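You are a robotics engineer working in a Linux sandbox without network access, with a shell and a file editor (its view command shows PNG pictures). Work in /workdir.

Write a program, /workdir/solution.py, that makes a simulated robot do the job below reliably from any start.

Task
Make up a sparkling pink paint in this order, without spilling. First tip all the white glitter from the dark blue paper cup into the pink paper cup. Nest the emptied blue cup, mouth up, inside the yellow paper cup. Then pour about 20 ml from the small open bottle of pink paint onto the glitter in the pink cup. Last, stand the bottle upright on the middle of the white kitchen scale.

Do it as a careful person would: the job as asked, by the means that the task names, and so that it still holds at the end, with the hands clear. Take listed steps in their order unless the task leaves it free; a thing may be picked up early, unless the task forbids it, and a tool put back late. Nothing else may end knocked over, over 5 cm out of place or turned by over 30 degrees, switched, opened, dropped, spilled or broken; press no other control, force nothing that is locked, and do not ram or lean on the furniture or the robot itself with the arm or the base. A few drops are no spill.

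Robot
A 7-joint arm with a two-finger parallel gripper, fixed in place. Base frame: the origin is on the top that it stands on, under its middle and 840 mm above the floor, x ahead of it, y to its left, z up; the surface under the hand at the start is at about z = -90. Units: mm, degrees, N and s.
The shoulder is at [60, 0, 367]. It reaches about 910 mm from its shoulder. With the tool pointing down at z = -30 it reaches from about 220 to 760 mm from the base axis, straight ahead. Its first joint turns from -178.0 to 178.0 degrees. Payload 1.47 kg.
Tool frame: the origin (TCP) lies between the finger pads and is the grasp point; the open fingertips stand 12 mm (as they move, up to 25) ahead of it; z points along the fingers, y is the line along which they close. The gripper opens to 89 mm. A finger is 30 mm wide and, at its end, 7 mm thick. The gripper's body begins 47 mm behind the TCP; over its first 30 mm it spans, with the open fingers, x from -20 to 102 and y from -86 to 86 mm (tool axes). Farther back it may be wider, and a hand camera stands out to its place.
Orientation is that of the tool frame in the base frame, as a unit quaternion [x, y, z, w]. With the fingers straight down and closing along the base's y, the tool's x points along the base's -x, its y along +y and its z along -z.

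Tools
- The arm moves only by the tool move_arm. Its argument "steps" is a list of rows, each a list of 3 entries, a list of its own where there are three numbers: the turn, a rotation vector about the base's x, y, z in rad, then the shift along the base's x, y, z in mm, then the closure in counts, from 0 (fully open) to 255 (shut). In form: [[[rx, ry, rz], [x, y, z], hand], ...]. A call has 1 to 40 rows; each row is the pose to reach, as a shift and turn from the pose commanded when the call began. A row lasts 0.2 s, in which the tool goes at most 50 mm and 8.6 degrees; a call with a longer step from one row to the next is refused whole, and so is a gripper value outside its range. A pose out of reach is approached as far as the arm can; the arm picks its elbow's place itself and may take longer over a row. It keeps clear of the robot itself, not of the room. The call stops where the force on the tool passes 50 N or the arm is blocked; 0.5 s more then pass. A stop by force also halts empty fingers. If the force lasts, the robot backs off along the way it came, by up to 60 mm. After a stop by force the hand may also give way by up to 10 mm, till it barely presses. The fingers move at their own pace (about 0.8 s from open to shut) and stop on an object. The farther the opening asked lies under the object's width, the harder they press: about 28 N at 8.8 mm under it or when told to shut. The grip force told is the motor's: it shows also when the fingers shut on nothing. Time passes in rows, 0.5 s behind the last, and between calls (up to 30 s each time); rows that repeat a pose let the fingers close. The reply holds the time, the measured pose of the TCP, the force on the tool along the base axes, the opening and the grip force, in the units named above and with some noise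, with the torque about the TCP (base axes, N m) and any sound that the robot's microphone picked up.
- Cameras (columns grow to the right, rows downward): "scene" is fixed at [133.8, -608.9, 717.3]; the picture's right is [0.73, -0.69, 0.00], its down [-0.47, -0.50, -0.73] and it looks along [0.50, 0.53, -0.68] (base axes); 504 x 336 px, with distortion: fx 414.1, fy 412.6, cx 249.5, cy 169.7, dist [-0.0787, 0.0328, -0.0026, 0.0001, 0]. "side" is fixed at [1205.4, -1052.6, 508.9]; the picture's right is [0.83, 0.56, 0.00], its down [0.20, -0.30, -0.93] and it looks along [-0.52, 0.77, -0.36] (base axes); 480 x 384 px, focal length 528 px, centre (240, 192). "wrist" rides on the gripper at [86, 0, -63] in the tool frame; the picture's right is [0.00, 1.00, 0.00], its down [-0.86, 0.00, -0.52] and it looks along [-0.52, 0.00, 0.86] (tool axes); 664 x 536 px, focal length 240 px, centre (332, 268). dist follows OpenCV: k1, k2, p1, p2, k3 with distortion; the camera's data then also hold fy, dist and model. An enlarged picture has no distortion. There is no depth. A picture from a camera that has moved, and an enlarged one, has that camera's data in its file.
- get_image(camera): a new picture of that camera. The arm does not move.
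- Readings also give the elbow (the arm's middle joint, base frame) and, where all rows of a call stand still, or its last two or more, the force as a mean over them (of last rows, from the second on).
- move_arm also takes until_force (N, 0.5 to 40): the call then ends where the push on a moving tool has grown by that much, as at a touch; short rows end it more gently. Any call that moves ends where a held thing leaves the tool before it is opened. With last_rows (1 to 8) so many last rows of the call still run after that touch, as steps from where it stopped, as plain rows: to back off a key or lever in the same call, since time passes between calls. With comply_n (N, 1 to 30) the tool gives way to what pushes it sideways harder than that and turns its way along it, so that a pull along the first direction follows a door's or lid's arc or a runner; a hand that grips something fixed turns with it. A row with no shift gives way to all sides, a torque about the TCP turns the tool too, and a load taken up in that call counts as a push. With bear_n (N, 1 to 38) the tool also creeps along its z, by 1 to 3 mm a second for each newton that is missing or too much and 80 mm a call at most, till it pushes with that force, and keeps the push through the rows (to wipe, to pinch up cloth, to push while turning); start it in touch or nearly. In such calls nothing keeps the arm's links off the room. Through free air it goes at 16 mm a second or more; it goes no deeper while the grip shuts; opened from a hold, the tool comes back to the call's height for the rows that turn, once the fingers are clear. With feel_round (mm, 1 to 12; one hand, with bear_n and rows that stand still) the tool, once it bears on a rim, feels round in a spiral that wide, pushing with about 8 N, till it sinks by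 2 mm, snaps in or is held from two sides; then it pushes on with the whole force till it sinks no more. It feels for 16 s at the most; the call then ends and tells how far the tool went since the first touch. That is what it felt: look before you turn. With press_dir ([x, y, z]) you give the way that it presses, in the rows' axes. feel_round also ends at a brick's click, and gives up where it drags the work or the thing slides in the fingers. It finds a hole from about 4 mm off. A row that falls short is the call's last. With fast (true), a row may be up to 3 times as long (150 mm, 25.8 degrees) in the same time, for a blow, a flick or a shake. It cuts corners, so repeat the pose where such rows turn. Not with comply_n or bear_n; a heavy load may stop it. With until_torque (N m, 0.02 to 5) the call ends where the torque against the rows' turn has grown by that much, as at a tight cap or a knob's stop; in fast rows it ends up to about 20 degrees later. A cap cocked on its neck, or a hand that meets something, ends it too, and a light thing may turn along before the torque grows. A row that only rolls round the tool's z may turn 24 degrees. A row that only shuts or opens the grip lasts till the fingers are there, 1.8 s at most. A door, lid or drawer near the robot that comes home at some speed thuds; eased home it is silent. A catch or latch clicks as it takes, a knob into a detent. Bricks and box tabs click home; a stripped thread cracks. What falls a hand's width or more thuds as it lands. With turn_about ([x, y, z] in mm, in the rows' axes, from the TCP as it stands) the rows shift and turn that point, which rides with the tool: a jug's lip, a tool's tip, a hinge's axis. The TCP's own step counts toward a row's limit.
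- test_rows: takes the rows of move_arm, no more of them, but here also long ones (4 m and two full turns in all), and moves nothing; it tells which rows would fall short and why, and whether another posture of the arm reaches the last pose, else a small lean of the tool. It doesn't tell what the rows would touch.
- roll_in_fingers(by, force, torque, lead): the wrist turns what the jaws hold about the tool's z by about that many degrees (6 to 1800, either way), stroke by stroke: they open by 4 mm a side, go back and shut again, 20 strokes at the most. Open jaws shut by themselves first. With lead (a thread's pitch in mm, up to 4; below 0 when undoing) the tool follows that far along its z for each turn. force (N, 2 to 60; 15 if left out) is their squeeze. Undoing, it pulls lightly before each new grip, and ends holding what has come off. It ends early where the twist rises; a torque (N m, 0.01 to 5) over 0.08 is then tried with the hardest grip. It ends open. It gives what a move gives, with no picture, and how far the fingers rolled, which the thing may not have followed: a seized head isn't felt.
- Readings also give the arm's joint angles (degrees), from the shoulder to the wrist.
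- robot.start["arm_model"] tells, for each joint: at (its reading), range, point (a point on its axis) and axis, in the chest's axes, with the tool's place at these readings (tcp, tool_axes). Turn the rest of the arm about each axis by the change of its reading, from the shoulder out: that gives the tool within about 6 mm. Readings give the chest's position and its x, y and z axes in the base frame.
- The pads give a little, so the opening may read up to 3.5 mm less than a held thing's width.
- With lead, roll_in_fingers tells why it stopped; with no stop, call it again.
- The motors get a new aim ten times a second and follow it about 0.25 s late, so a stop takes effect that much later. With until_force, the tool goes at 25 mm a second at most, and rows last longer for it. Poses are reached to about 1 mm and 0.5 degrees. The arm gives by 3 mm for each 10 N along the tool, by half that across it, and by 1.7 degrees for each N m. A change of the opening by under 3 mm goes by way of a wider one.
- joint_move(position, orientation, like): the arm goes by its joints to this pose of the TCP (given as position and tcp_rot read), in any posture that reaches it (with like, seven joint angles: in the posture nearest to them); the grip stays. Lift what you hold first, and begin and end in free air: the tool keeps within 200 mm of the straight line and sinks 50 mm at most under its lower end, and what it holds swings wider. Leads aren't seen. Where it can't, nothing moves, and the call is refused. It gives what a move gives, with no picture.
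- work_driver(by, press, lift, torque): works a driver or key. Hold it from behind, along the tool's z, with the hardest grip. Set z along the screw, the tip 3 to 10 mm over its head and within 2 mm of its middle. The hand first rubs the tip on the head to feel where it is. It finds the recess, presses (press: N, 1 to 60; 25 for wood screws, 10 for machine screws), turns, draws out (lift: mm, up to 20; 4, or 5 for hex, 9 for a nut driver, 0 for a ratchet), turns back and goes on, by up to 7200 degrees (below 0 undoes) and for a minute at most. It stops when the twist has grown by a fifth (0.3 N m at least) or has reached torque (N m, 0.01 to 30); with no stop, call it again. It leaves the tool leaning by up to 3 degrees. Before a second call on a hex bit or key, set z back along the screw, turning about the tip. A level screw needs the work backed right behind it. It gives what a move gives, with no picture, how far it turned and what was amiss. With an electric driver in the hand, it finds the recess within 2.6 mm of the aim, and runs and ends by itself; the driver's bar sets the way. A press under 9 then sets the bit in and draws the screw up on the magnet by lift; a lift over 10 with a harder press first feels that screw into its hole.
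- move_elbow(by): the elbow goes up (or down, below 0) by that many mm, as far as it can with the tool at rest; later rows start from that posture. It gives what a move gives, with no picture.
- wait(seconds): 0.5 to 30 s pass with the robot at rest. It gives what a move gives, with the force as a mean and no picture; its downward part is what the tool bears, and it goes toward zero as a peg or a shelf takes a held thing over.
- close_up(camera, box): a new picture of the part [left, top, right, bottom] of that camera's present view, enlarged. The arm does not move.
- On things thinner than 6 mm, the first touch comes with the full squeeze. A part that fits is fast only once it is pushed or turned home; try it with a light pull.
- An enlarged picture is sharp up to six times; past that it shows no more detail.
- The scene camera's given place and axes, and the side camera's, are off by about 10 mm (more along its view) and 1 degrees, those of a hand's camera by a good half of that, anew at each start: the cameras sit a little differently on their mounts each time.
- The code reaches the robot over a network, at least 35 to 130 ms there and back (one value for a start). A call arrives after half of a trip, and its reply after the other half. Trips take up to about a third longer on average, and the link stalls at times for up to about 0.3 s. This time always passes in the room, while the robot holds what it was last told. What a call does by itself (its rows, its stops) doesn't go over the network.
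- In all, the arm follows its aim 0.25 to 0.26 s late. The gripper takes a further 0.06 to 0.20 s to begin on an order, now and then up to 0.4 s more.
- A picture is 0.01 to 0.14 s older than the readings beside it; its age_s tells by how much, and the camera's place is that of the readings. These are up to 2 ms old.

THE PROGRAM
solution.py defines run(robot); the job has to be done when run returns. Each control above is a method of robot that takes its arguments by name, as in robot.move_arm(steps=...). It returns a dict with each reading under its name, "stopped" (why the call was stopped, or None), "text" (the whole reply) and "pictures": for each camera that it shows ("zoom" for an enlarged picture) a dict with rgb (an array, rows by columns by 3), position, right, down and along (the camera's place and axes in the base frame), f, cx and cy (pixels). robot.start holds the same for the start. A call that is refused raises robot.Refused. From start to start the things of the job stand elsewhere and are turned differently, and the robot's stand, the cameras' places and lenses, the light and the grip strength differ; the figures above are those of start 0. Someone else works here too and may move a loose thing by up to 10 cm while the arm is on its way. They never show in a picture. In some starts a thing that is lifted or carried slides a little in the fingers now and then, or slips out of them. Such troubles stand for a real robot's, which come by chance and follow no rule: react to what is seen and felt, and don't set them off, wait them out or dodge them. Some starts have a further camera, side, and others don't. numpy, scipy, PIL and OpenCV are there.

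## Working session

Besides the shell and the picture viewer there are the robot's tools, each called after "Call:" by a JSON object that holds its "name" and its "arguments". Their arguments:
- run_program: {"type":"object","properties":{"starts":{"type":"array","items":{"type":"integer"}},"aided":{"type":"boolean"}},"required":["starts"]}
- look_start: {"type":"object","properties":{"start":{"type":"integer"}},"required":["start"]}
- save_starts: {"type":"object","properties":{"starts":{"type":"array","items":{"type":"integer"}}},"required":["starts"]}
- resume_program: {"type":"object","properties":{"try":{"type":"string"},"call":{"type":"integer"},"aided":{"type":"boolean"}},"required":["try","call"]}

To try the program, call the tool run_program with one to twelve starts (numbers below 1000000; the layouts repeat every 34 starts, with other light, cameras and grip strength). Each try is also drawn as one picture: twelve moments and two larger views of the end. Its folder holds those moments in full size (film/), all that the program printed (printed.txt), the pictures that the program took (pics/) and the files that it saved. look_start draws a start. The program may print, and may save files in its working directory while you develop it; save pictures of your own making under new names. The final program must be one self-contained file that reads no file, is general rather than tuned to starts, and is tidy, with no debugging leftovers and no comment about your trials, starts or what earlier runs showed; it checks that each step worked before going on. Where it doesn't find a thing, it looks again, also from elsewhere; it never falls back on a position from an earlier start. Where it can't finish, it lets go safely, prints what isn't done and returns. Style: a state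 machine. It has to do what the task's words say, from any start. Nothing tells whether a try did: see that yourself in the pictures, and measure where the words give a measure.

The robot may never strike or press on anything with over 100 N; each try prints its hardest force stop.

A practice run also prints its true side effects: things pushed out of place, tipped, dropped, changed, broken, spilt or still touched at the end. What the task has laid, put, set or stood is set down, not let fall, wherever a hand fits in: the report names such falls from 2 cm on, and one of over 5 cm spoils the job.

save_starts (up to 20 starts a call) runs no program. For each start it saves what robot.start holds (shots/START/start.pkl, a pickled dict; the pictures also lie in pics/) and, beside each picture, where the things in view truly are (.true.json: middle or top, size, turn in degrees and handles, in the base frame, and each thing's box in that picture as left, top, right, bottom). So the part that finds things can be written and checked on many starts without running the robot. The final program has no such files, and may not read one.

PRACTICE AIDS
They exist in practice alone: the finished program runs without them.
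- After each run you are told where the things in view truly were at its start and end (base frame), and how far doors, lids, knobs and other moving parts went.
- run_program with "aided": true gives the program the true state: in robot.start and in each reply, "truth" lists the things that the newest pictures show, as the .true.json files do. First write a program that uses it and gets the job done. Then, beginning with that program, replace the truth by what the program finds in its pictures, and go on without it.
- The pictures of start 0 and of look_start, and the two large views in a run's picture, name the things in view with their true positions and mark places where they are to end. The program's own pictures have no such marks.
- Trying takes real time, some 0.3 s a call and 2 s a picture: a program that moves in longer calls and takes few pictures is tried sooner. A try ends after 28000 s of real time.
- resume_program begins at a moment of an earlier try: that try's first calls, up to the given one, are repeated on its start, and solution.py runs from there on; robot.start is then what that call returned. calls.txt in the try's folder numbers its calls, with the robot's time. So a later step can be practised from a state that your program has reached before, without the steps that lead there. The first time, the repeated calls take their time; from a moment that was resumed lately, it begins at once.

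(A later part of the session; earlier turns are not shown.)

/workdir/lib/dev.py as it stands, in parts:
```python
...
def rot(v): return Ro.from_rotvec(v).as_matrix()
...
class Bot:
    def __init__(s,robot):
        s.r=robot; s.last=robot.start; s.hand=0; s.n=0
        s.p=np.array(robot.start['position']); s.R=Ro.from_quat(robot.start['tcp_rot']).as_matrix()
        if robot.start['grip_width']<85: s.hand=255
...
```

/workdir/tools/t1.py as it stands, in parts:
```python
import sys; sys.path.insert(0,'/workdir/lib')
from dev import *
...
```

Call:
{"name": "run_program", "arguments": {"starts": [0,1,2,3,4,5,7,8,9,10,11,13], "aided": true}}

```text
start 0: the program ran to its end; ended at 28 s after 24 calls; force stops 0; side effects: none; picture: runs/008_start0/film.png
truly, at the start (base frame, mm): paper cup middle [785.0, -399.0, -54.0], turned -55.0 degrees; paper cup middle [606.0, -218.0, -54.0], turned 152.0 degrees; paper cup middle [623.0, 97.0, -54.0], turned 125.0 degrees; paint bottle middle [746.0, -278.0, -46.0], turned 176.0 degrees; kitchen scale pan top [458.0, -64.0, -72.0], turned 0.0 degrees; sponge middle [230.0, -90.0, 16.0]; kitchen scale middle [458.0, -82.0, -81.0], turned 0.0 degrees; kitchen scale tare button middle [513.0, -168.0, -71.0], slid to -0.0 (shut 0.0, open 2.0)
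truly, at the end (base frame, mm): paper cup middle [785.0, -399.0, -54.0], turned -55.0 degrees; paper cup middle [606.0, -218.0, -54.0], turned 152.0 degrees; paper cup middle [623.0, 97.0, -54.0], turned 125.0 degrees; paint bottle middle [746.0, -278.0, -46.0], turned 176.0 degrees; kitchen scale pan top [458.0, -64.0, -72.0], turned 0.0 degrees; kitchen scale middle [458.0, -82.0, -81.0], turned 0.0 degrees; sponge middle [230.0, -90.0, 16.0]; kitchen scale tare button middle [513.0, -168.0, -71.0], slid to -0.0 (shut 0.0, open 2.0); lamp plug middle [680.0, 238.0, 70.0], turned 0.0 degrees; cotton rag middle [14.0, -56.0, 3.0], its own corners [[-117.0, -181.0, 3.0], [121.0, -189.0, 4.0], [133.0, 52.0, 3.0], [-103.0, 62.0, 5.0]], 100% lying open; lamp cord middle [763.0, 175.0, -65.0]
truly, parts that move: kitchen scale tare button slides from 0 (shut) to 2 (open) mm: -0 at the start, -0 to -0 on the way, -0 at the end
survey 5.0 [519.8, -136.2, 300.1] [[785.0, -399.0], [606.0, -218.0], [623.0, 97.0], [746.0, -278.0]] [[458.0, -64.0, -72.0]]
right 7.7 [473.1, -225.5, 201.9] [[785.0, -399.0], [606.0, -218.0], [623.0, 97.0], [746.0, -278.0]] [[458.0, -64.0, -72.0]]
left 11.3 [521.4, -93.3, 200.5] [[785.0, -399.0], [606.0, -218.0], [623.0, 97.0], [746.0, -278.0]] [[458.0, -64.0, -72.0]]
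blue 14.7 [713.1, -359.0, 79.1] [[785.0, -399.0], [606.0, -218.0], [623.0, 97.0], [746.0, -278.0]] [[458.0, -64.0, -72.0]]
pink 17.7 [529.5, -186.6, 81.9] [[785.0, -399.0], [606.0, -218.0], [623.0, 97.0], [746.0, -278.0]] [[458.0, -64.0, -72.0]]
yellow 20.8 [548.8, 54.6, 77.1] [[785.0, -399.0], [606.0, -218.0], [623.0, 97.0], [746.0, -278.0]] [[458.0, -64.0, -72.0]]
bottle 24.1 [669.6, -246.9, 79.4] [[785.0, -399.0], [606.0, -218.0], [623.0, 97.0], [746.0, -278.0]] [[458.0, -64.0, -72.0]]
scale 28.2 [415.2, -55.4, 102.5] [[785.0, -399.0], [606.0, -218.0], [623.0, 97.0], [746.0, -278.0]] [[458.0, -64.0, -72.0]]

start 1: the program ran to its end; ended at 25 s after 24 calls; force stops 0; side effects: none; picture: runs/008_start1/film.png
truly, at the start (base frame, mm): paper cup middle [222.0, -492.0, -54.0], turned 34.0 degrees; paper cup middle [441.0, -531.0, -54.0], turned 73.0 degrees; paper cup middle [581.0, -358.0, -54.0], turned -58.0 degrees; paint bottle middle [61.0, -417.0, -46.0], turned -71.0 degrees; kitchen scale pan top [301.0, -276.0, -72.0], turned -45.0 degrees; sponge middle [134.0, -120.0, 16.0]
truly, at the end (base frame, mm): paper cup middle [222.0, -492.0, -54.0], turned 34.0 degrees; paper cup middle [441.0, -531.0, -54.0], turned 73.0 degrees; paper cup middle [581.0, -358.0, -54.0], turned -58.0 degrees; paint bottle middle [61.0, -417.0, -46.0], turned -71.0 degrees; kitchen scale pan top [301.0, -276.0, -72.0], turned -45.0 degrees; kitchen scale middle [289.0, -288.0, -81.0], turned -45.0 degrees; sponge middle [134.0, -120.0, 16.0]; kitchen scale tare button middle [267.0, -388.0, -71.0], slid to -0.0 (shut 0.0, open 2.0); lamp plug middle [684.0, -206.0, 70.0], turned -45.0 degrees; cotton rag middle [5.0, 57.0, 3.0], its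 own corners [[-175.0, 61.0, 3.0], [-13.0, -113.0, 4.0], [167.0, 49.0, 3.0], [6.0, 223.0, 5.0]], 100% lying open
truly, parts that move: kitchen scale tare button slides from 0 (shut) to 2 (open) mm: -0 at the start, -0 to -0 on the way, -0 at the end; lamp button slides from 0 (shut) to 3 (open) mm: -0 at the start, -0 to -0 on the way, -0 at the end
survey 3.8 [316.4, -406.2, 299.7] [[222.0, -492.0], [441.0, -531.0], [581.0, -358.0], [61.0, -417.0]] [[301.0, -276.0, -72.0]]
right 6.5 [221.7, -439.9, 200.7] [[222.0, -492.0], [441.0, -531.0], [581.0, -358.0], [61.0, -417.0]] [[301.0, -276.0, -72.0]]
left 9.9 [344.5, -373.5, 200.2] [[222.0, -492.0], [441.0, -531.0], [581.0, -358.0], [61.0, -417.0]] [[301.0, -276.0, -72.0]]
blue 12.7 [196.3, -413.7, 81.8] [[222.0, -492.0], [441.0, -531.0], [581.0, -358.0], [61.0, -417.0]] [[301.0, -276.0, -72.0]]
pink 15.5 [393.0, -464.7, 80.8] [[222.0, -492.0], [441.0, -531.0], [581.0, -358.0], [61.0, -417.0]] [[301.0, -276.0, -72.0]]
yellow 18.3 [498.6, -338.0, 80.2] [[222.0, -492.0], [441.0, -531.0], [581.0, -358.0], [61.0, -417.0]] [[301.0, -276.0, -72.0]]
bottle 22.2 [59.5, -333.6, 80.2] [[222.0, -492.0], [441.0, -531.0], [581.0, -358.0], [61.0, -417.0]] [[301.0, -276.0, -72.0]]
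scale 25.3 [273.8, -239.8, 103.4] [[222.0, -492.0], [441.0, -531.0], [581.0, -358.0], [61.0, -417.0]] [[301.0, -276.0, -72.0]]

start 2: the program ran to its end; ended at 25 s after 24 calls; force stops 0; side effects: none; picture: runs/008_start2/film.png
truly, at the start (base frame, mm): paper cup middle [688.0, -265.0, -54.0], turned -70.0 degrees; paper cup middle [786.0, -124.0, -54.0], turned -3.0 degrees; paper cup middle [622.0, -56.0, -54.0], turned -117.0 degrees; paint bottle middle [551.0, -333.0, -46.0], turned 130.0 degrees; kitchen scale pan top [458.0, -124.0, -72.0], turned 0.0 degrees; sponge middle [230.0, -40.0, 16.0]; lamp plug middle [680.0, 288.0, 70.0], turned 0.0 degrees
truly, at the end (base frame, mm): paper cup middle [688.0, -265.0, -54.0], turned -70.0 degrees; paper cup middle [786.0, -124.0, -54.0], turned -3.0 degrees; paper cup middle [622.0, -56.0, -54.0], turned -117.0 degrees; paint bottle middle [551.0, -333.0, -46.0], turned 130.0 degrees; kitchen scale pan top [458.0, -124.0, -72.0], turned 0.0 degrees; kitchen scale middle [458.0, -142.0, -81.0], turned 0.0 degrees; sponge middle [230.0, -40.0, 16.0]; kitchen scale tare button middle [513.0, -228.0, -71.0], slid to -0.0 (shut 0.0, open 2.0); cotton rag middle [14.0, -6.0, 3.0], its own corners [[-117.0, -131.0, 3.0], [121.0, -139.0, 4.0], [133.0, 102.0, 3.0], [-103.0, 112.0, 5.0]], 100% lying open
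truly, parts that move: kitchen scale tare button slides from 0 (shut) to 2 (open) mm: -0 at the start, -0 to -0 on the way, -0 at the end; lamp button slides from 0 (shut) to 3 (open) mm: -0 at the start, -0 to -0 on the way, -0 at the end
survey 4.6 [517.1, -147.2, 300.0] [[688.0, -265.0], [786.0, -124.0], [622.0, -56.0], [551.0, -333.0]] [[458.0, -124.0, -72.0]]
right 7.2 [466.0, -235.8, 200.3] [[688.0, -265.0], [786.0, -124.0], [622.0, -56.0], [551.0, -333.0]] [[458.0, -124.0, -72.0]]
left 10.5 [518.1, -104.4, 198.1] [[688.0, -265.0], [786.0, -124.0], [622.0, -56.0], [551.0, -333.0]] [[458.0, -124.0, -72.0]]
blue 13.4 [611.3, -234.3, 78.8] [[688.0, -265.0], [786.0, -124.0], [622.0, -56.0], [551.0, -333.0]] [[458.0, -124.0, -72.0]]
pink 15.9 [704.5, -110.3, 79.5] [[688.0, -265.0], [786.0, -124.0], [622.0, -56.0], [551.0, -333.0]] [[458.0, -124.0, -72.0]]
yellow 18.6 [541.3, -77.4, 78.5] [[688.0, -265.0], [786.0, -124.0], [622.0, -56.0], [551.0, -333.0]] [[458.0, -124.0, -72.0]]
bottle 21.9 [481.0, -285.4, 80.2] [[688.0, -265.0], [786.0, -124.0], [622.0, -56.0], [551.0, -333.0]] [[458.0, -124.0, -72.0]]
scale 24.6 [413.2, -113.0, 103.2] [[688.0, -265.0], [786.0, -124.0], [622.0, -56.0], [551.0, -333.0]] [[458.0, -124.0, -72.0]]

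start 3: the program ran to its end; ended at 26 s after 24 calls; force stops 0; side effects: none; picture: runs/008_start3/film.png
truly, at the start (base frame, mm): paper cup middle [515.0, 448.0, -54.0], turned 142.0 degrees; paper cup middle [596.0, 364.0, -54.0], turned -62.0 degrees; paper cup middle [364.0, 476.0, -54.0], turned -155.0 degrees; paint bottle middle [685.0, 290.0, -46.0], turned -126.0 degrees; kitchen scale pan top [402.0, 307.0, -72.0], turned 45.0 degrees; sponge middle [156.0, 99.0, 16.0]; kitchen scale middle [414.0, 294.0, -81.0], turned 45.0 degrees; kitchen scale tare button middle [514.0, 272.0, -71.0], slid to -0.0 (shut 0.0, open 2.0)
truly, at the end (base frame, mm): paper cup middle [515.0, 448.0, -54.0], turned 142.0 degrees; paper cup middle [596.0, 364.0, -54.0], turned -62.0 degrees; paper cup middle [364.0, 476.0, -54.0], turned -155.0 degrees; paint bottle middle [685.0, 290.0, -46.0], turned -126.0 degrees; kitchen scale pan top [402.0, 307.0, -72.0], turned 45.0 degrees; kitchen scale middle [414.0, 294.0, -81.0], turned 45.0 degrees; kitchen scale tare button middle [514.0, 272.0, -71.0], slid to -0.0 (shut 0.0, open 2.0); sponge middle [156.0, 99.0, 16.0]; lamp plug middle [242.0, 649.0, 70.0], turned 45.0 degrees; lamp cord middle [345.0, 663.0, -65.0]; fabric blossom middle [647.0, 551.0, -84.0], turned 95.0 degrees; fabric blossom middle [691.0, 505.0, -84.0], turned 45.0 degrees
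truly, parts that move: kitchen scale tare button slides from 0 (shut) to 2 (open) mm: -0 at the start, -0 to -0 on the way, -0 at the end
survey 4.8 [428.2, 307.5, 300.1] [[515.0, 448.0], [596.0, 364.0], [364.0, 476.0], [685.0, 290.0]] [[402.0, 307.0, -72.0]]
right 7.6 [476.0, 218.6, 200.1] [[515.0, 448.0], [596.0, 364.0], [364.0, 476.0], [685.0, 290.0]] [[402.0, 307.0, -72.0]]
left 11.0 [393.5, 331.2, 200.2] [[515.0, 448.0], [596.0, 364.0], [364.0, 476.0], [685.0, 290.0]] [[402.0, 307.0, -72.0]]
blue 14.0 [455.4, 389.4, 79.7] [[515.0, 448.0], [596.0, 364.0], [364.0, 476.0], [685.0, 290.0]] [[402.0, 307.0, -72.0]]
pink 16.5 [524.7, 316.8, 78.4] [[515.0, 448.0], [596.0, 364.0], [364.0, 476.0], [685.0, 290.0]] [[402.0, 307.0, -72.0]]
yellow 19.6 [346.0, 394.6, 79.7] [[515.0, 448.0], [596.0, 364.0], [364.0, 476.0], [685.0, 290.0]] [[402.0, 307.0, -72.0]]
bottle 22.8 [608.6, 256.1, 79.3] [[515.0, 448.0], [596.0, 364.0], [364.0, 476.0], [685.0, 290.0]] [[402.0, 307.0, -72.0]]
scale 26.0 [368.9, 277.6, 102.7] [[515.0, 448.0], [596.0, 364.0], [364.0, 476.0], [685.0, 290.0]] [[402.0, 307.0, -72.0]]

start 4: the program ran to its end; ended at 26 s after 24 calls; force stops 0; side effects: none; picture: runs/008_start4/film.png
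truly, at the start (base frame, mm): paper cup middle [566.0, -281.0, -54.0], turned -24.0 degrees; paper cup middle [584.0, -37.0, -54.0], turned -65.0 degrees; paper cup middle [616.0, 73.0, -54.0], turned -131.0 degrees; paint bottle middle [403.0, -394.0, -46.0], turned -12.0 degrees; kitchen scale pan top [408.0, -191.0, -72.0], turned 0.0 degrees; kitchen scale middle [408.0, -209.0, -81.0], turned 0.0 degrees; lamp plug middle [630.0, 238.0, 70.0], turned 0.0 degrees; kitchen scale tare button middle [463.0, -295.0, -71.0], slid to -0.0 (shut 0.0, open 2.0); sponge middle [180.0, -90.0, 16.0]; lamp cord middle [713.0, 175.0, -65.0]
truly, at the end (base frame, mm): paper cup middle [566.0, -281.0, -54.0], turned -24.0 degrees; paper cup middle [584.0, -37.0, -54.0], turned -65.0 degrees; paper cup middle [616.0, 73.0, -54.0], turned -131.0 degrees; paint bottle middle [403.0, -394.0, -46.0], turned -12.0 degrees; kitchen scale pan top [408.0, -191.0, -72.0], turned 0.0 degrees; kitchen scale middle [408.0, -209.0, -81.0], turned 0.0 degrees; sponge middle [180.0, -90.0, 16.0]; kitchen scale tare button middle [463.0, -295.0, -71.0], slid to -0.0 (shut 0.0, open 2.0); cotton rag middle [-36.0, -56.0, 3.0], its own corners [[-167.0, -181.0, 3.0], [71.0, -189.0, 4.0], [83.0, 52.0, 3.0], [-153.0, 62.0, 5.0]], 100% lying open
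truly, parts that move: kitchen scale tare button slides from 0 (shut) to 2 (open) mm: -0 at the start, -0 to -0 on the way, -0 at the end; lamp button slides from 0 (shut) to 3 (open) mm: -0 at the start, -0 to -0 on the way, -0 at the end
survey 4.9 [510.9, -164.3, 299.6] [[566.0, -281.0], [584.0, -37.0], [616.0, 73.0], [403.0, -394.0]] [[408.0, -191.0, -72.0]]
right 7.5 [457.8, -248.5, 199.5] [[566.0, -281.0], [584.0, -37.0], [616.0, 73.0], [403.0, -394.0]] [[408.0, -191.0, -72.0]]
left 10.9 [513.3, -122.0, 199.1] [[566.0, -281.0], [584.0, -37.0], [616.0, 73.0], [403.0, -394.0]] [[408.0, -191.0, -72.0]]
blue 13.4 [492.4, -238.7, 80.9] [[566.0, -281.0], [584.0, -37.0], [616.0, 73.0], [403.0, -394.0]] [[408.0, -191.0, -72.0]]
pink 16.1 [499.8, -31.5, 79.8] [[566.0, -281.0], [584.0, -37.0], [616.0, 73.0], [403.0, -394.0]] [[408.0, -191.0, -72.0]]
yellow 18.7 [541.5, 34.5, 79.0] [[566.0, -281.0], [584.0, -37.0], [616.0, 73.0], [403.0, -394.0]] [[408.0, -191.0, -72.0]]
bottle 23.1 [348.9, -330.4, 79.3] [[566.0, -281.0], [584.0, -37.0], [616.0, 73.0], [403.0, -394.0]] [[408.0, -191.0, -72.0]]
scale 26.4 [371.6, -170.8, 101.4] [[566.0, -281.0], [584.0, -37.0], [616.0, 73.0], [403.0, -394.0]] [[408.0, -191.0, -72.0]]

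start 5: the program ran to its end; ended at 27 s after 24 calls; force stops 0; side effects: none; picture: runs/008_start5/film.png
truly, at the start (base frame, mm): paper cup middle [492.0, -372.0, -54.0], turned -165.0 degrees; paper cup middle [624.0, -118.0, -54.0], turned 153.0 degrees; paper cup middle [716.0, -226.0, -54.0], turned 17.0 degrees; paint bottle middle [766.0, -310.0, -46.0], turned 119.0 degrees; kitchen scale pan top [467.0, -117.0, -72.0], turned 0.0 degrees; sponge middle [180.0, -90.0, 16.0]
truly, at the end (base frame, mm): paper cup middle [492.0, -372.0, -54.0], turned -165.0 degrees; paper cup middle [624.0, -118.0, -54.0], turned 153.0 degrees; paper cup middle [716.0, -226.0, -54.0], turned 17.0 degrees; paint bottle middle [766.0, -310.0, -46.0], turned 119.0 degrees; kitchen scale pan top [467.0, -117.0, -72.0], turned 0.0 degrees; kitchen scale middle [467.0, -135.0, -81.0], turned 0.0 degrees; kitchen scale tare button middle [522.0, -221.0, -71.0], slid to -0.0 (shut 0.0, open 2.0); sponge middle [180.0, -90.0, 16.0]; lamp plug middle [630.0, 238.0, 70.0], turned 0.0 degrees; lamp cord middle [713.0, 175.0, -65.0]
truly, parts that move: kitchen scale tare button slides from 0 (shut) to 2 (open) mm: -0 at the start, -0 to -0 on the way, -0 at the end
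survey 4.2 [503.5, -183.3, 300.2] [[492.0, -372.0], [624.0, -118.0], [716.0, -226.0], [766.0, -310.0]] [[467.0, -117.0, -72.0]]
right 6.9 [447.3, -265.5, 199.4] [[492.0, -372.0], [624.0, -118.0], [716.0, -226.0], [766.0, -310.0]] [[467.0, -117.0, -72.0]]
left 10.3 [508.2, -141.6, 199.6] [[492.0, -372.0], [624.0, -118.0], [716.0, -226.0], [766.0, -310.0]] [[467.0, -117.0, -72.0]]
blue 13.9 [431.1, -317.6, 79.1] [[492.0, -372.0], [624.0, -118.0], [716.0, -226.0], [766.0, -310.0]] [[467.0, -117.0, -72.0]]
pink 17.6 [541.1, -99.9, 82.5] [[492.0, -372.0], [624.0, -118.0], [716.0, -226.0], [766.0, -310.0]] [[467.0, -117.0, -72.0]]
yellow 20.9 [630.0, -227.3, 79.8] [[492.0, -372.0], [624.0, -118.0], [716.0, -226.0], [766.0, -310.0]] [[467.0, -117.0, -72.0]]
bottle 23.4 [688.8, -275.1, 78.4] [[492.0, -372.0], [624.0, -118.0], [716.0, -226.0], [766.0, -310.0]] [[467.0, -117.0, -72.0]]
scale 26.7 [423.0, -103.8, 100.5] [[492.0, -372.0], [624.0, -118.0], [716.0, -226.0], [766.0, -310.0]] [[467.0, -117.0, -72.0]]

start 7: the program ran to its end; ended at 28 s after 24 calls; force stops 0; side effects: none; picture: runs/008_start7/film.png
truly, at the start (base frame, mm): paper cup middle [662.0, -464.0, -54.0], turned 158.0 degrees; paper cup middle [691.0, -260.0, -54.0], turned -151.0 degrees; paper cup middle [673.0, 31.0, -54.0], turned -171.0 degrees; paint bottle middle [328.0, -463.0, -46.0], turned -14.0 degrees; kitchen scale pan top [408.0, -213.0, -72.0], turned 0.0 degrees; lamp plug middle [630.0, 238.0, 70.0], turned 0.0 degrees
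truly, at the end (base frame, mm): paper cup middle [662.0, -464.0, -54.0], turned 158.0 degrees; paper cup middle [691.0, -260.0, -54.0], turned -151.0 degrees; paper cup middle [673.0, 31.0, -54.0], turned -171.0 degrees; paint bottle middle [328.0, -463.0, -46.0], turned -14.0 degrees; kitchen scale pan top [408.0, -213.0, -72.0], turned 0.0 degrees; kitchen scale middle [408.0, -231.0, -81.0], turned 0.0 degrees; sponge middle [180.0, -90.0, 16.0]; kitchen scale tare button middle [463.0, -317.0, -71.0], slid to -0.0 (shut 0.0, open 2.0); cotton rag middle [-36.0, -56.0, 3.0], its own corners [[-167.0, -181.0, 3.0], [71.0, -189.0, 4.0], [83.0, 52.0, 3.0], [-153.0, 62.0, 5.0]], 100% lying open
truly, parts that move: kitchen scale tare button slides from 0 (shut) to 2 (open) mm: -0 at the start, -0 to -0 on the way, -0 at the end; lamp button slides from 0 (shut) to 3 (open) mm: -0 at the start, -0 to -0 on the way, -0 at the end
survey 4.6 [479.8, -233.1, 299.7] [[662.0, -464.0], [691.0, -260.0], [673.0, 31.0], [328.0, -463.0]] [[408.0, -213.0, -72.0]]
right 7.2 [416.8, -306.1, 200.0] [[662.0, -464.0], [691.0, -260.0], [673.0, 31.0], [328.0, -463.0]] [[408.0, -213.0, -72.0]]
left 10.6 [487.9, -191.0, 201.3] [[662.0, -464.0], [691.0, -260.0], [673.0, 31.0], [328.0, -463.0]] [[408.0, -213.0, -72.0]]
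blue 14.5 [599.1, -410.0, 79.8] [[662.0, -464.0], [691.0, -260.0], [673.0, 31.0], [328.0, -463.0]] [[408.0, -213.0, -72.0]]
pink 18.0 [615.3, -228.7, 78.4] [[662.0, -464.0], [691.0, -260.0], [673.0, 31.0], [328.0, -463.0]] [[408.0, -213.0, -72.0]]
yellow 21.0 [595.9, -0.2, 78.4] [[662.0, -464.0], [691.0, -260.0], [673.0, 31.0], [328.0, -463.0]] [[408.0, -213.0, -72.0]]
bottle 25.1 [286.2, -388.7, 78.7] [[662.0, -464.0], [691.0, -260.0], [673.0, 31.0], [328.0, -463.0]] [[408.0, -213.0, -72.0]]
scale 27.9 [370.4, -189.2, 101.4] [[662.0, -464.0], [691.0, -260.0], [673.0, 31.0], [328.0, -463.0]] [[408.0, -213.0, -72.0]]

start 8: the program ran to its end; ended at 30 s after 24 calls; force stops 0; side effects: none; picture: runs/008_start8/film.png
truly, at the start (base frame, mm): paper cup middle [598.0, -443.0, -54.0], turned 148.0 degrees; paper cup middle [573.0, -191.0, -54.0], turned -170.0 degrees; paper cup middle [436.0, 53.0, -54.0], turned 31.0 degrees; paint bottle middle [366.0, -460.0, -46.0], turned 57.0 degrees; kitchen scale pan top [408.0, -177.0, -72.0], turned 0.0 degrees; sponge middle [180.0, -90.0, 16.0]; kitchen scale tare button middle [463.0, -281.0, -71.0], slid to -0.0 (shut 0.0, open 2.0); kitchen scale middle [408.0, -195.0, -81.0], turned 0.0 degrees
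truly, at the end (base frame, mm): paper cup middle [598.0, -443.0, -54.0], turned 148.0 degrees; paper cup middle [573.0, -191.0, -54.0], turned -170.0 degrees; paper cup middle [436.0, 53.0, -54.0], turned 31.0 degrees; paint bottle middle [366.0, -460.0, -46.0], turned 57.0 degrees; kitchen scale pan top [408.0, -177.0, -72.0], turned 0.0 degrees; kitchen scale middle [408.0, -195.0, -81.0], turned 0.0 degrees; sponge middle [180.0, -90.0, 16.0]; kitchen scale tare button middle [463.0, -281.0, -71.0], slid to -0.0 (shut 0.0, open 2.0); cotton rag middle [-36.0, -56.0, 3.0], its own corners [[-167.0, -181.0, 3.0], [71.0, -189.0, 4.0], [83.0, 52.0, 3.0], [-153.0, 62.0, 5.0]], 100% lying open
truly, parts that move: kitchen scale tare button slides from 0 (shut) to 2 (open) mm: -0 at the start, -0 to -0 on the way, -0 at the end
survey 4.8 [474.6, -242.5, 300.3] [[598.0, -443.0], [573.0, -191.0], [436.0, 53.0], [366.0, -460.0]] [[408.0, -177.0, -72.0]]
right 7.7 [407.5, -316.8, 200.5] [[598.0, -443.0], [573.0, -191.0], [436.0, 53.0], [366.0, -460.0]] [[408.0, -177.0, -72.0]]
left 11.1 [484.8, -200.6, 200.0] [[598.0, -443.0], [573.0, -191.0], [436.0, 53.0], [366.0, -460.0]] [[408.0, -177.0, -72.0]]
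blue 14.8 [534.0, -388.6, 79.4] [[598.0, -443.0], [573.0, -191.0], [436.0, 53.0], [366.0, -460.0]] [[408.0, -177.0, -72.0]]
pink 18.6 [494.7, -162.2, 79.3] [[598.0, -443.0], [573.0, -191.0], [436.0, 53.0], [366.0, -460.0]] [[408.0, -177.0, -72.0]]
yellow 22.3 [362.8, 12.1, 80.5] [[598.0, -443.0], [573.0, -191.0], [436.0, 53.0], [366.0, -460.0]] [[408.0, -177.0, -72.0]]
bottle 27.0 [319.5, -390.1, 79.0] [[598.0, -443.0], [573.0, -191.0], [436.0, 53.0], [366.0, -460.0]] [[408.0, -177.0, -72.0]]
scale 30.1 [368.5, -156.1, 101.1] [[598.0, -443.0], [573.0, -191.0], [436.0, 53.0], [366.0, -460.0]] [[408.0, -177.0, -72.0]]

start 9: the program ran to its end; ended at 29 s after 24 calls; force stops 0; side effects: none; picture: runs/008_start9/film.png
truly, at the start (base frame, mm): paper cup middle [812.0, -338.0, -54.0], turned -123.0 degrees; paper cup middle [632.0, -32.0, -54.0], turned -22.0 degrees; paper cup middle [482.0, 180.0, -54.0], turned -64.0 degrees; paint bottle middle [464.0, -380.0, -46.0], turned 117.0 degrees; kitchen scale pan top [458.0, -54.0, -72.0], turned 0.0 degrees; kitchen scale tare button middle [513.0, -158.0, -71.0], slid to -0.0 (shut 0.0, open 2.0); kitchen scale middle [458.0, -72.0, -81.0], turned 0.0 degrees; lamp plug middle [680.0, 238.0, 70.0], turned 0.0 degrees; sponge middle [230.0, -90.0, 16.0]
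truly, at the end (base frame, mm): paper cup middle [812.0, -338.0, -54.0], turned -123.0 degrees; paper cup middle [632.0, -32.0, -54.0], turned -22.0 degrees; paper cup middle [482.0, 180.0, -54.0], turned -64.0 degrees; paint bottle middle [464.0, -380.0, -46.0], turned 117.0 degrees; kitchen scale pan top [458.0, -54.0, -72.0], turned 0.0 degrees; kitchen scale middle [458.0, -72.0, -81.0], turned 0.0 degrees; sponge middle [230.0, -90.0, 16.0]; kitchen scale tare button middle [513.0, -158.0, -71.0], slid to -0.0 (shut 0.0, open 2.0); lamp plug middle [680.0, 238.0, 70.0], turned 0.0 degrees; cotton rag middle [14.0, -56.0, 3.0], its own corners [[-117.0, -181.0, 3.0], [121.0, -189.0, 4.0], [133.0, 52.0, 3.0], [-103.0, 62.0, 5.0]], 100% lying open; lamp cord middle [763.0, 175.0, -65.0]
truly, parts that move: kitchen scale tare button slides from 0 (shut) to 2 (open) mm: -0 at the start, -0 to -0 on the way, -0 at the end
survey 5.1 [526.0, -114.3, 300.0] [[812.0, -338.0], [632.0, -32.0], [482.0, 180.0], [464.0, -380.0]] [[458.0, -54.0, -72.0]]
right 7.6 [483.6, -204.3, 199.9] [[812.0, -338.0], [632.0, -32.0], [482.0, 180.0], [464.0, -380.0]] [[458.0, -54.0, -72.0]]
left 11.1 [525.0, -71.0, 199.5] [[812.0, -338.0], [632.0, -32.0], [482.0, 180.0], [464.0, -380.0]] [[458.0, -54.0, -72.0]]
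blue 15.1 [736.5, -302.1, 79.8] [[812.0, -338.0], [632.0, -32.0], [482.0, 180.0], [464.0, -380.0]] [[458.0, -54.0, -72.0]]
pink 19.2 [549.1, -28.1, 80.4] [[812.0, -338.0], [632.0, -32.0], [482.0, 180.0], [464.0, -380.0]] [[458.0, -54.0, -72.0]]
yellow 22.4 [421.5, 123.0, 80.3] [[812.0, -338.0], [632.0, -32.0], [482.0, 180.0], [464.0, -380.0]] [[458.0, -54.0, -72.0]]
bottle 26.2 [403.1, -323.2, 78.1] [[812.0, -338.0], [632.0, -32.0], [482.0, 180.0], [464.0, -380.0]] [[458.0, -54.0, -72.0]]
scale 29.3 [413.2, -48.2, 102.3] [[812.0, -338.0], [632.0, -32.0], [482.0, 180.0], [464.0, -380.0]] [[458.0, -54.0, -72.0]]

start 10: the program ran to its end; ended at 26 s after 24 calls; force stops 0; side effects: none; picture: runs/008_start10/film.png
truly, at the start (base frame, mm): paper cup middle [789.0, -59.0, -54.0], turned 19.0 degrees; paper cup middle [663.0, -146.0, -54.0], turned 53.0 degrees; paper cup middle [572.0, 157.0, -54.0], turned 134.0 degrees; paint bottle middle [706.0, -321.0, -46.0], turned 7.0 degrees; kitchen scale pan top [458.0, -72.0, -72.0], turned 0.0 degrees; lamp plug middle [680.0, 238.0, 70.0], turned 0.0 degrees; sponge middle [230.0, -90.0, 16.0]; kitchen scale middle [458.0, -90.0, -81.0], turned 0.0 degrees; kitchen scale tare button middle [513.0, -176.0, -71.0], slid to -0.0 (shut 0.0, open 2.0)
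truly, at the end (base frame, mm): paper cup middle [789.0, -59.0, -54.0], turned 19.0 degrees; paper cup middle [663.0, -146.0, -54.0], turned 53.0 degrees; paper cup middle [572.0, 157.0, -54.0], turned 134.0 degrees; paint bottle middle [706.0, -321.0, -46.0], turned 7.0 degrees; kitchen scale pan top [458.0, -72.0, -72.0], turned 0.0 degrees; kitchen scale middle [458.0, -90.0, -81.0], turned 0.0 degrees; sponge middle [230.0, -90.0, 16.0]; kitchen scale tare button middle [513.0, -176.0, -71.0], slid to -0.0 (shut 0.0, open 2.0); lamp plug middle [680.0, 238.0, 70.0], turned 0.0 degrees; cotton rag middle [14.0, -56.0, 3.0], its own corners [[-117.0, -181.0, 3.0], [121.0, -189.0, 4.0], [133.0, 52.0, 3.0], [-103.0, 62.0, 5.0]], 100% lying open
truly, parts that move: kitchen scale tare button slides from 0 (shut) to 2 (open) mm: -0 at the start, -0 to -0 on the way, -0 at the end; lamp button slides from 0 (shut) to 3 (open) mm: -0 at the start, -0 to -0 on the way, -0 at the end
survey 4.7 [534.4, -72.1, 300.0] [[789.0, -59.0], [663.0, -146.0], [572.0, 157.0], [706.0, -321.0]] [[458.0, -72.0, -72.0]]
right 7.2 [500.4, -164.9, 198.0] [[789.0, -59.0], [663.0, -146.0], [572.0, 157.0], [706.0, -321.0]] [[458.0, -72.0, -72.0]]
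left 10.6 [528.2, -30.5, 199.1] [[789.0, -59.0], [663.0, -146.0], [572.0, 157.0], [706.0, -321.0]] [[458.0, -72.0, -72.0]]
blue 13.2 [704.1, -54.1, 75.4] [[789.0, -59.0], [663.0, -146.0], [572.0, 157.0], [706.0, -321.0]] [[458.0, -72.0, -72.0]]
pink 15.7 [582.5, -126.8, 78.5] [[789.0, -59.0], [663.0, -146.0], [572.0, 157.0], [706.0, -321.0]] [[458.0, -72.0, -72.0]]
yellow 19.1 [505.9, 109.3, 82.0] [[789.0, -59.0], [663.0, -146.0], [572.0, 157.0], [706.0, -321.0]] [[458.0, -72.0, -72.0]]
bottle 23.0 [633.0, -282.3, 78.3] [[789.0, -59.0], [663.0, -146.0], [572.0, 157.0], [706.0, -321.0]] [[458.0, -72.0, -72.0]]
scale 26.1 [417.1, -66.9, 102.7] [[789.0, -59.0], [663.0, -146.0], [572.0, 157.0], [706.0, -321.0]] [[458.0, -72.0, -72.0]]

start 11: the program ran to its end; ended at 26 s after 24 calls; force stops 0; side effects: none; picture: runs/008_start11/film.png
truly, at the start (base frame, mm): paper cup middle [786.0, 385.0, -54.0], turned 98.0 degrees; paper cup middle [594.0, 529.0, -54.0], turned -141.0 degrees; paper cup middle [389.0, 501.0, -54.0], turned -22.0 degrees; paint bottle middle [733.0, 233.0, -46.0], turned 156.0 degrees; kitchen scale pan top [454.0, 194.0, -72.0], turned 45.0 degrees; sponge middle [191.0, 134.0, 16.0]; kitchen scale tare button middle [566.0, 159.0, -71.0], slid to -0.0 (shut 0.0, open 2.0); kitchen scale middle [467.0, 181.0, -81.0], turned 45.0 degrees
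truly, at the end (base frame, mm): paper cup middle [786.0, 385.0, -54.0], turned 98.0 degrees; paper cup middle [594.0, 529.0, -54.0], turned -141.0 degrees; paper cup middle [389.0, 501.0, -54.0], turned -22.0 degrees; paint bottle middle [733.0, 233.0, -46.0], turned 156.0 degrees; kitchen scale pan top [454.0, 194.0, -72.0], turned 45.0 degrees; kitchen scale middle [467.0, 181.0, -81.0], turned 45.0 degrees; kitchen scale tare button middle [566.0, 159.0, -71.0], slid to -0.0 (shut 0.0, open 2.0); sponge middle [191.0, 134.0, 16.0]; cotton rag middle [14.0, 5.0, 3.0], its own corners [[10.0, -175.0, 3.0], [184.0, -13.0, 4.0], [22.0, 167.0, 3.0], [-152.0, 6.0, 5.0]], 100% lying open
truly, parts that move: kitchen scale tare button slides from 0 (shut) to 2 (open) mm: -0 at the start, -0 to -0 on the way, -0 at the end; lamp button slides from 0 (shut) to 3 (open) mm: -0 at the start, -0 to -0 on the way, -0 at the end
survey 4.5 [454.4, 273.6, 300.2] [[786.0, 385.0], [594.0, 529.0], [389.0, 501.0], [733.0, 233.0]] [[454.0, 194.0, -72.0]]
right 7.5 [493.1, 181.3, 200.2] [[786.0, 385.0], [594.0, 529.0], [389.0, 501.0], [733.0, 233.0]] [[454.0, 194.0, -72.0]]
left 10.8 [422.0, 301.2, 200.6] [[786.0, 385.0], [594.0, 529.0], [389.0, 501.0], [733.0, 233.0]] [[454.0, 194.0, -72.0]]
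blue 14.1 [712.7, 344.9, 79.4] [[786.0, 385.0], [594.0, 529.0], [389.0, 501.0], [733.0, 233.0]] [[454.0, 194.0, -72.0]]
pink 16.8 [534.3, 469.8, 79.6] [[786.0, 385.0], [594.0, 529.0], [389.0, 501.0], [733.0, 233.0]] [[454.0, 194.0, -72.0]]
yellow 19.3 [370.3, 421.5, 79.6] [[786.0, 385.0], [594.0, 529.0], [389.0, 501.0], [733.0, 233.0]] [[454.0, 194.0, -72.0]]
bottle 22.6 [653.7, 203.9, 77.8] [[786.0, 385.0], [594.0, 529.0], [389.0, 501.0], [733.0, 233.0]] [[454.0, 194.0, -72.0]]
scale 25.6 [412.8, 173.4, 102.4] [[786.0, 385.0], [594.0, 529.0], [389.0, 501.0], [733.0, 233.0]] [[454.0, 194.0, -72.0]]

start 13: the program ran to its end; ended at 27 s after 24 calls; force stops 0; side effects: none; picture: runs/008_start13/film.png
truly, at the start (base frame, mm): paper cup middle [391.0, 728.0, -54.0], turned -17.0 degrees; paper cup middle [243.0, 623.0, -54.0], turned 142.0 degrees; paper cup middle [205.0, 758.0, -54.0], turned 43.0 degrees; paint bottle middle [487.0, 667.0, -46.0], turned -9.0 degrees; kitchen scale pan top [215.0, 458.0, -72.0], turned 90.0 degrees; sponge middle [90.0, 230.0, 16.0]; kitchen scale middle [233.0, 458.0, -81.0], turned 90.0 degrees
truly, at the end (base frame, mm): paper cup middle [391.0, 728.0, -54.0], turned -17.0 degrees; paper cup middle [243.0, 623.0, -54.0], turned 142.0 degrees; paper cup middle [205.0, 758.0, -54.0], turned 43.0 degrees; paint bottle middle [487.0, 667.0, -46.0], turned -9.0 degrees; kitchen scale pan top [215.0, 458.0, -72.0], turned 90.0 degrees; kitchen scale middle [233.0, 458.0, -81.0], turned 90.0 degrees; kitchen scale tare button middle [319.0, 513.0, -71.0], slid to -0.0 (shut 0.0, open 2.0); sponge middle [90.0, 230.0, 16.0]; cotton rag middle [56.0, 14.0, 3.0], its own corners [[181.0,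 -117.0, 3.0], [189.0, 121.0, 4.0], [-52.0, 133.0, 3.0], [-62.0, -103.0, 5.0]], 100% lying open
truly, parts that move: kitchen scale tare button slides from 0 (shut) to 2 (open) mm: -0 at the start, -0 to -0 on the way, -0 at the end
survey 3.8 [231.8, 448.1, 300.0] [[391.0, 728.0], [243.0, 623.0], [205.0, 758.0], [487.0, 667.0]] [[215.0, 458.0, -72.0]]
right 6.5 [316.4, 395.1, 199.8] [[391.0, 728.0], [243.0, 623.0], [205.0, 758.0], [487.0, 667.0]] [[215.0, 458.0, -72.0]]
left 10.0 [189.1, 450.9, 198.3] [[391.0, 728.0], [243.0, 623.0], [205.0, 758.0], [487.0, 667.0]] [[215.0, 458.0, -72.0]]
blue 14.0 [355.6, 654.1, 78.3] [[391.0, 728.0], [243.0, 623.0], [205.0, 758.0], [487.0, 667.0]] [[215.0, 458.0, -72.0]]
pink 16.6 [220.2, 542.6, 79.7] [[391.0, 728.0], [243.0, 623.0], [205.0, 758.0], [487.0, 667.0]] [[215.0, 458.0, -72.0]]
yellow 19.4 [218.1, 674.6, 78.8] [[391.0, 728.0], [243.0, 623.0], [205.0, 758.0], [487.0, 667.0]] [[215.0, 458.0, -72.0]]
bottle 22.6 [443.8, 595.7, 80.8] [[391.0, 728.0], [243.0, 623.0], [205.0, 758.0], [487.0, 667.0]] [[215.0, 458.0, -72.0]]
scale 26.6 [203.5, 416.9, 100.5] [[391.0, 728.0], [243.0, 623.0], [205.0, 758.0], [487.0, 667.0]] [[215.0, 458.0, -72.0]]
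```

```bash
cd /workdir; cat > tools/rect.py <<'E'
import sys; sys.path.insert(0,'/workdir/lib')
from dev import *
import cv2,json
tiles=[]
for s in [0,1,2,3,4,5,7,8,9,10,11,13]:
    data,sp=pickle.load(open(f'runs/008_start{s}/data.pkl','rb'))
    tag,p,last,T=data[1]
    yaw=np.radians([t['yaw'] for t in T if 'top' in t][0]); Rr=rot(Z*yaw)
    xs=np.arange(1150,150,-2.5); ys=np.arange(450,-700,-2.5)
    X,Y=np.meshgrid(xs,ys,indexing='ij'); P=np.stack([X,Y,0*X-90],-1)@Rr.T-p['position']
    z=np.maximum(P@p['along'],1); u=p['cx']+p['f']*(P@p['right'])/z-.5; v=p['cy']+p['f']*(P@p['down'])/z-.5
    im=cv2.remap(p['rgb'],u.astype('f4'),v.astype('f4'),cv2.INTER_LINEAR); cv2.putText(im,str(s),(5,20),0,.7,(255,255,0),2); tiles.append(im)
Image.fromarray(np.vstack([np.hstack(tiles[i:i+4]) for i in(0,4,8)])).save('view/s.png')
E
python3 tools/rect.py
```

```text
(no output)
```

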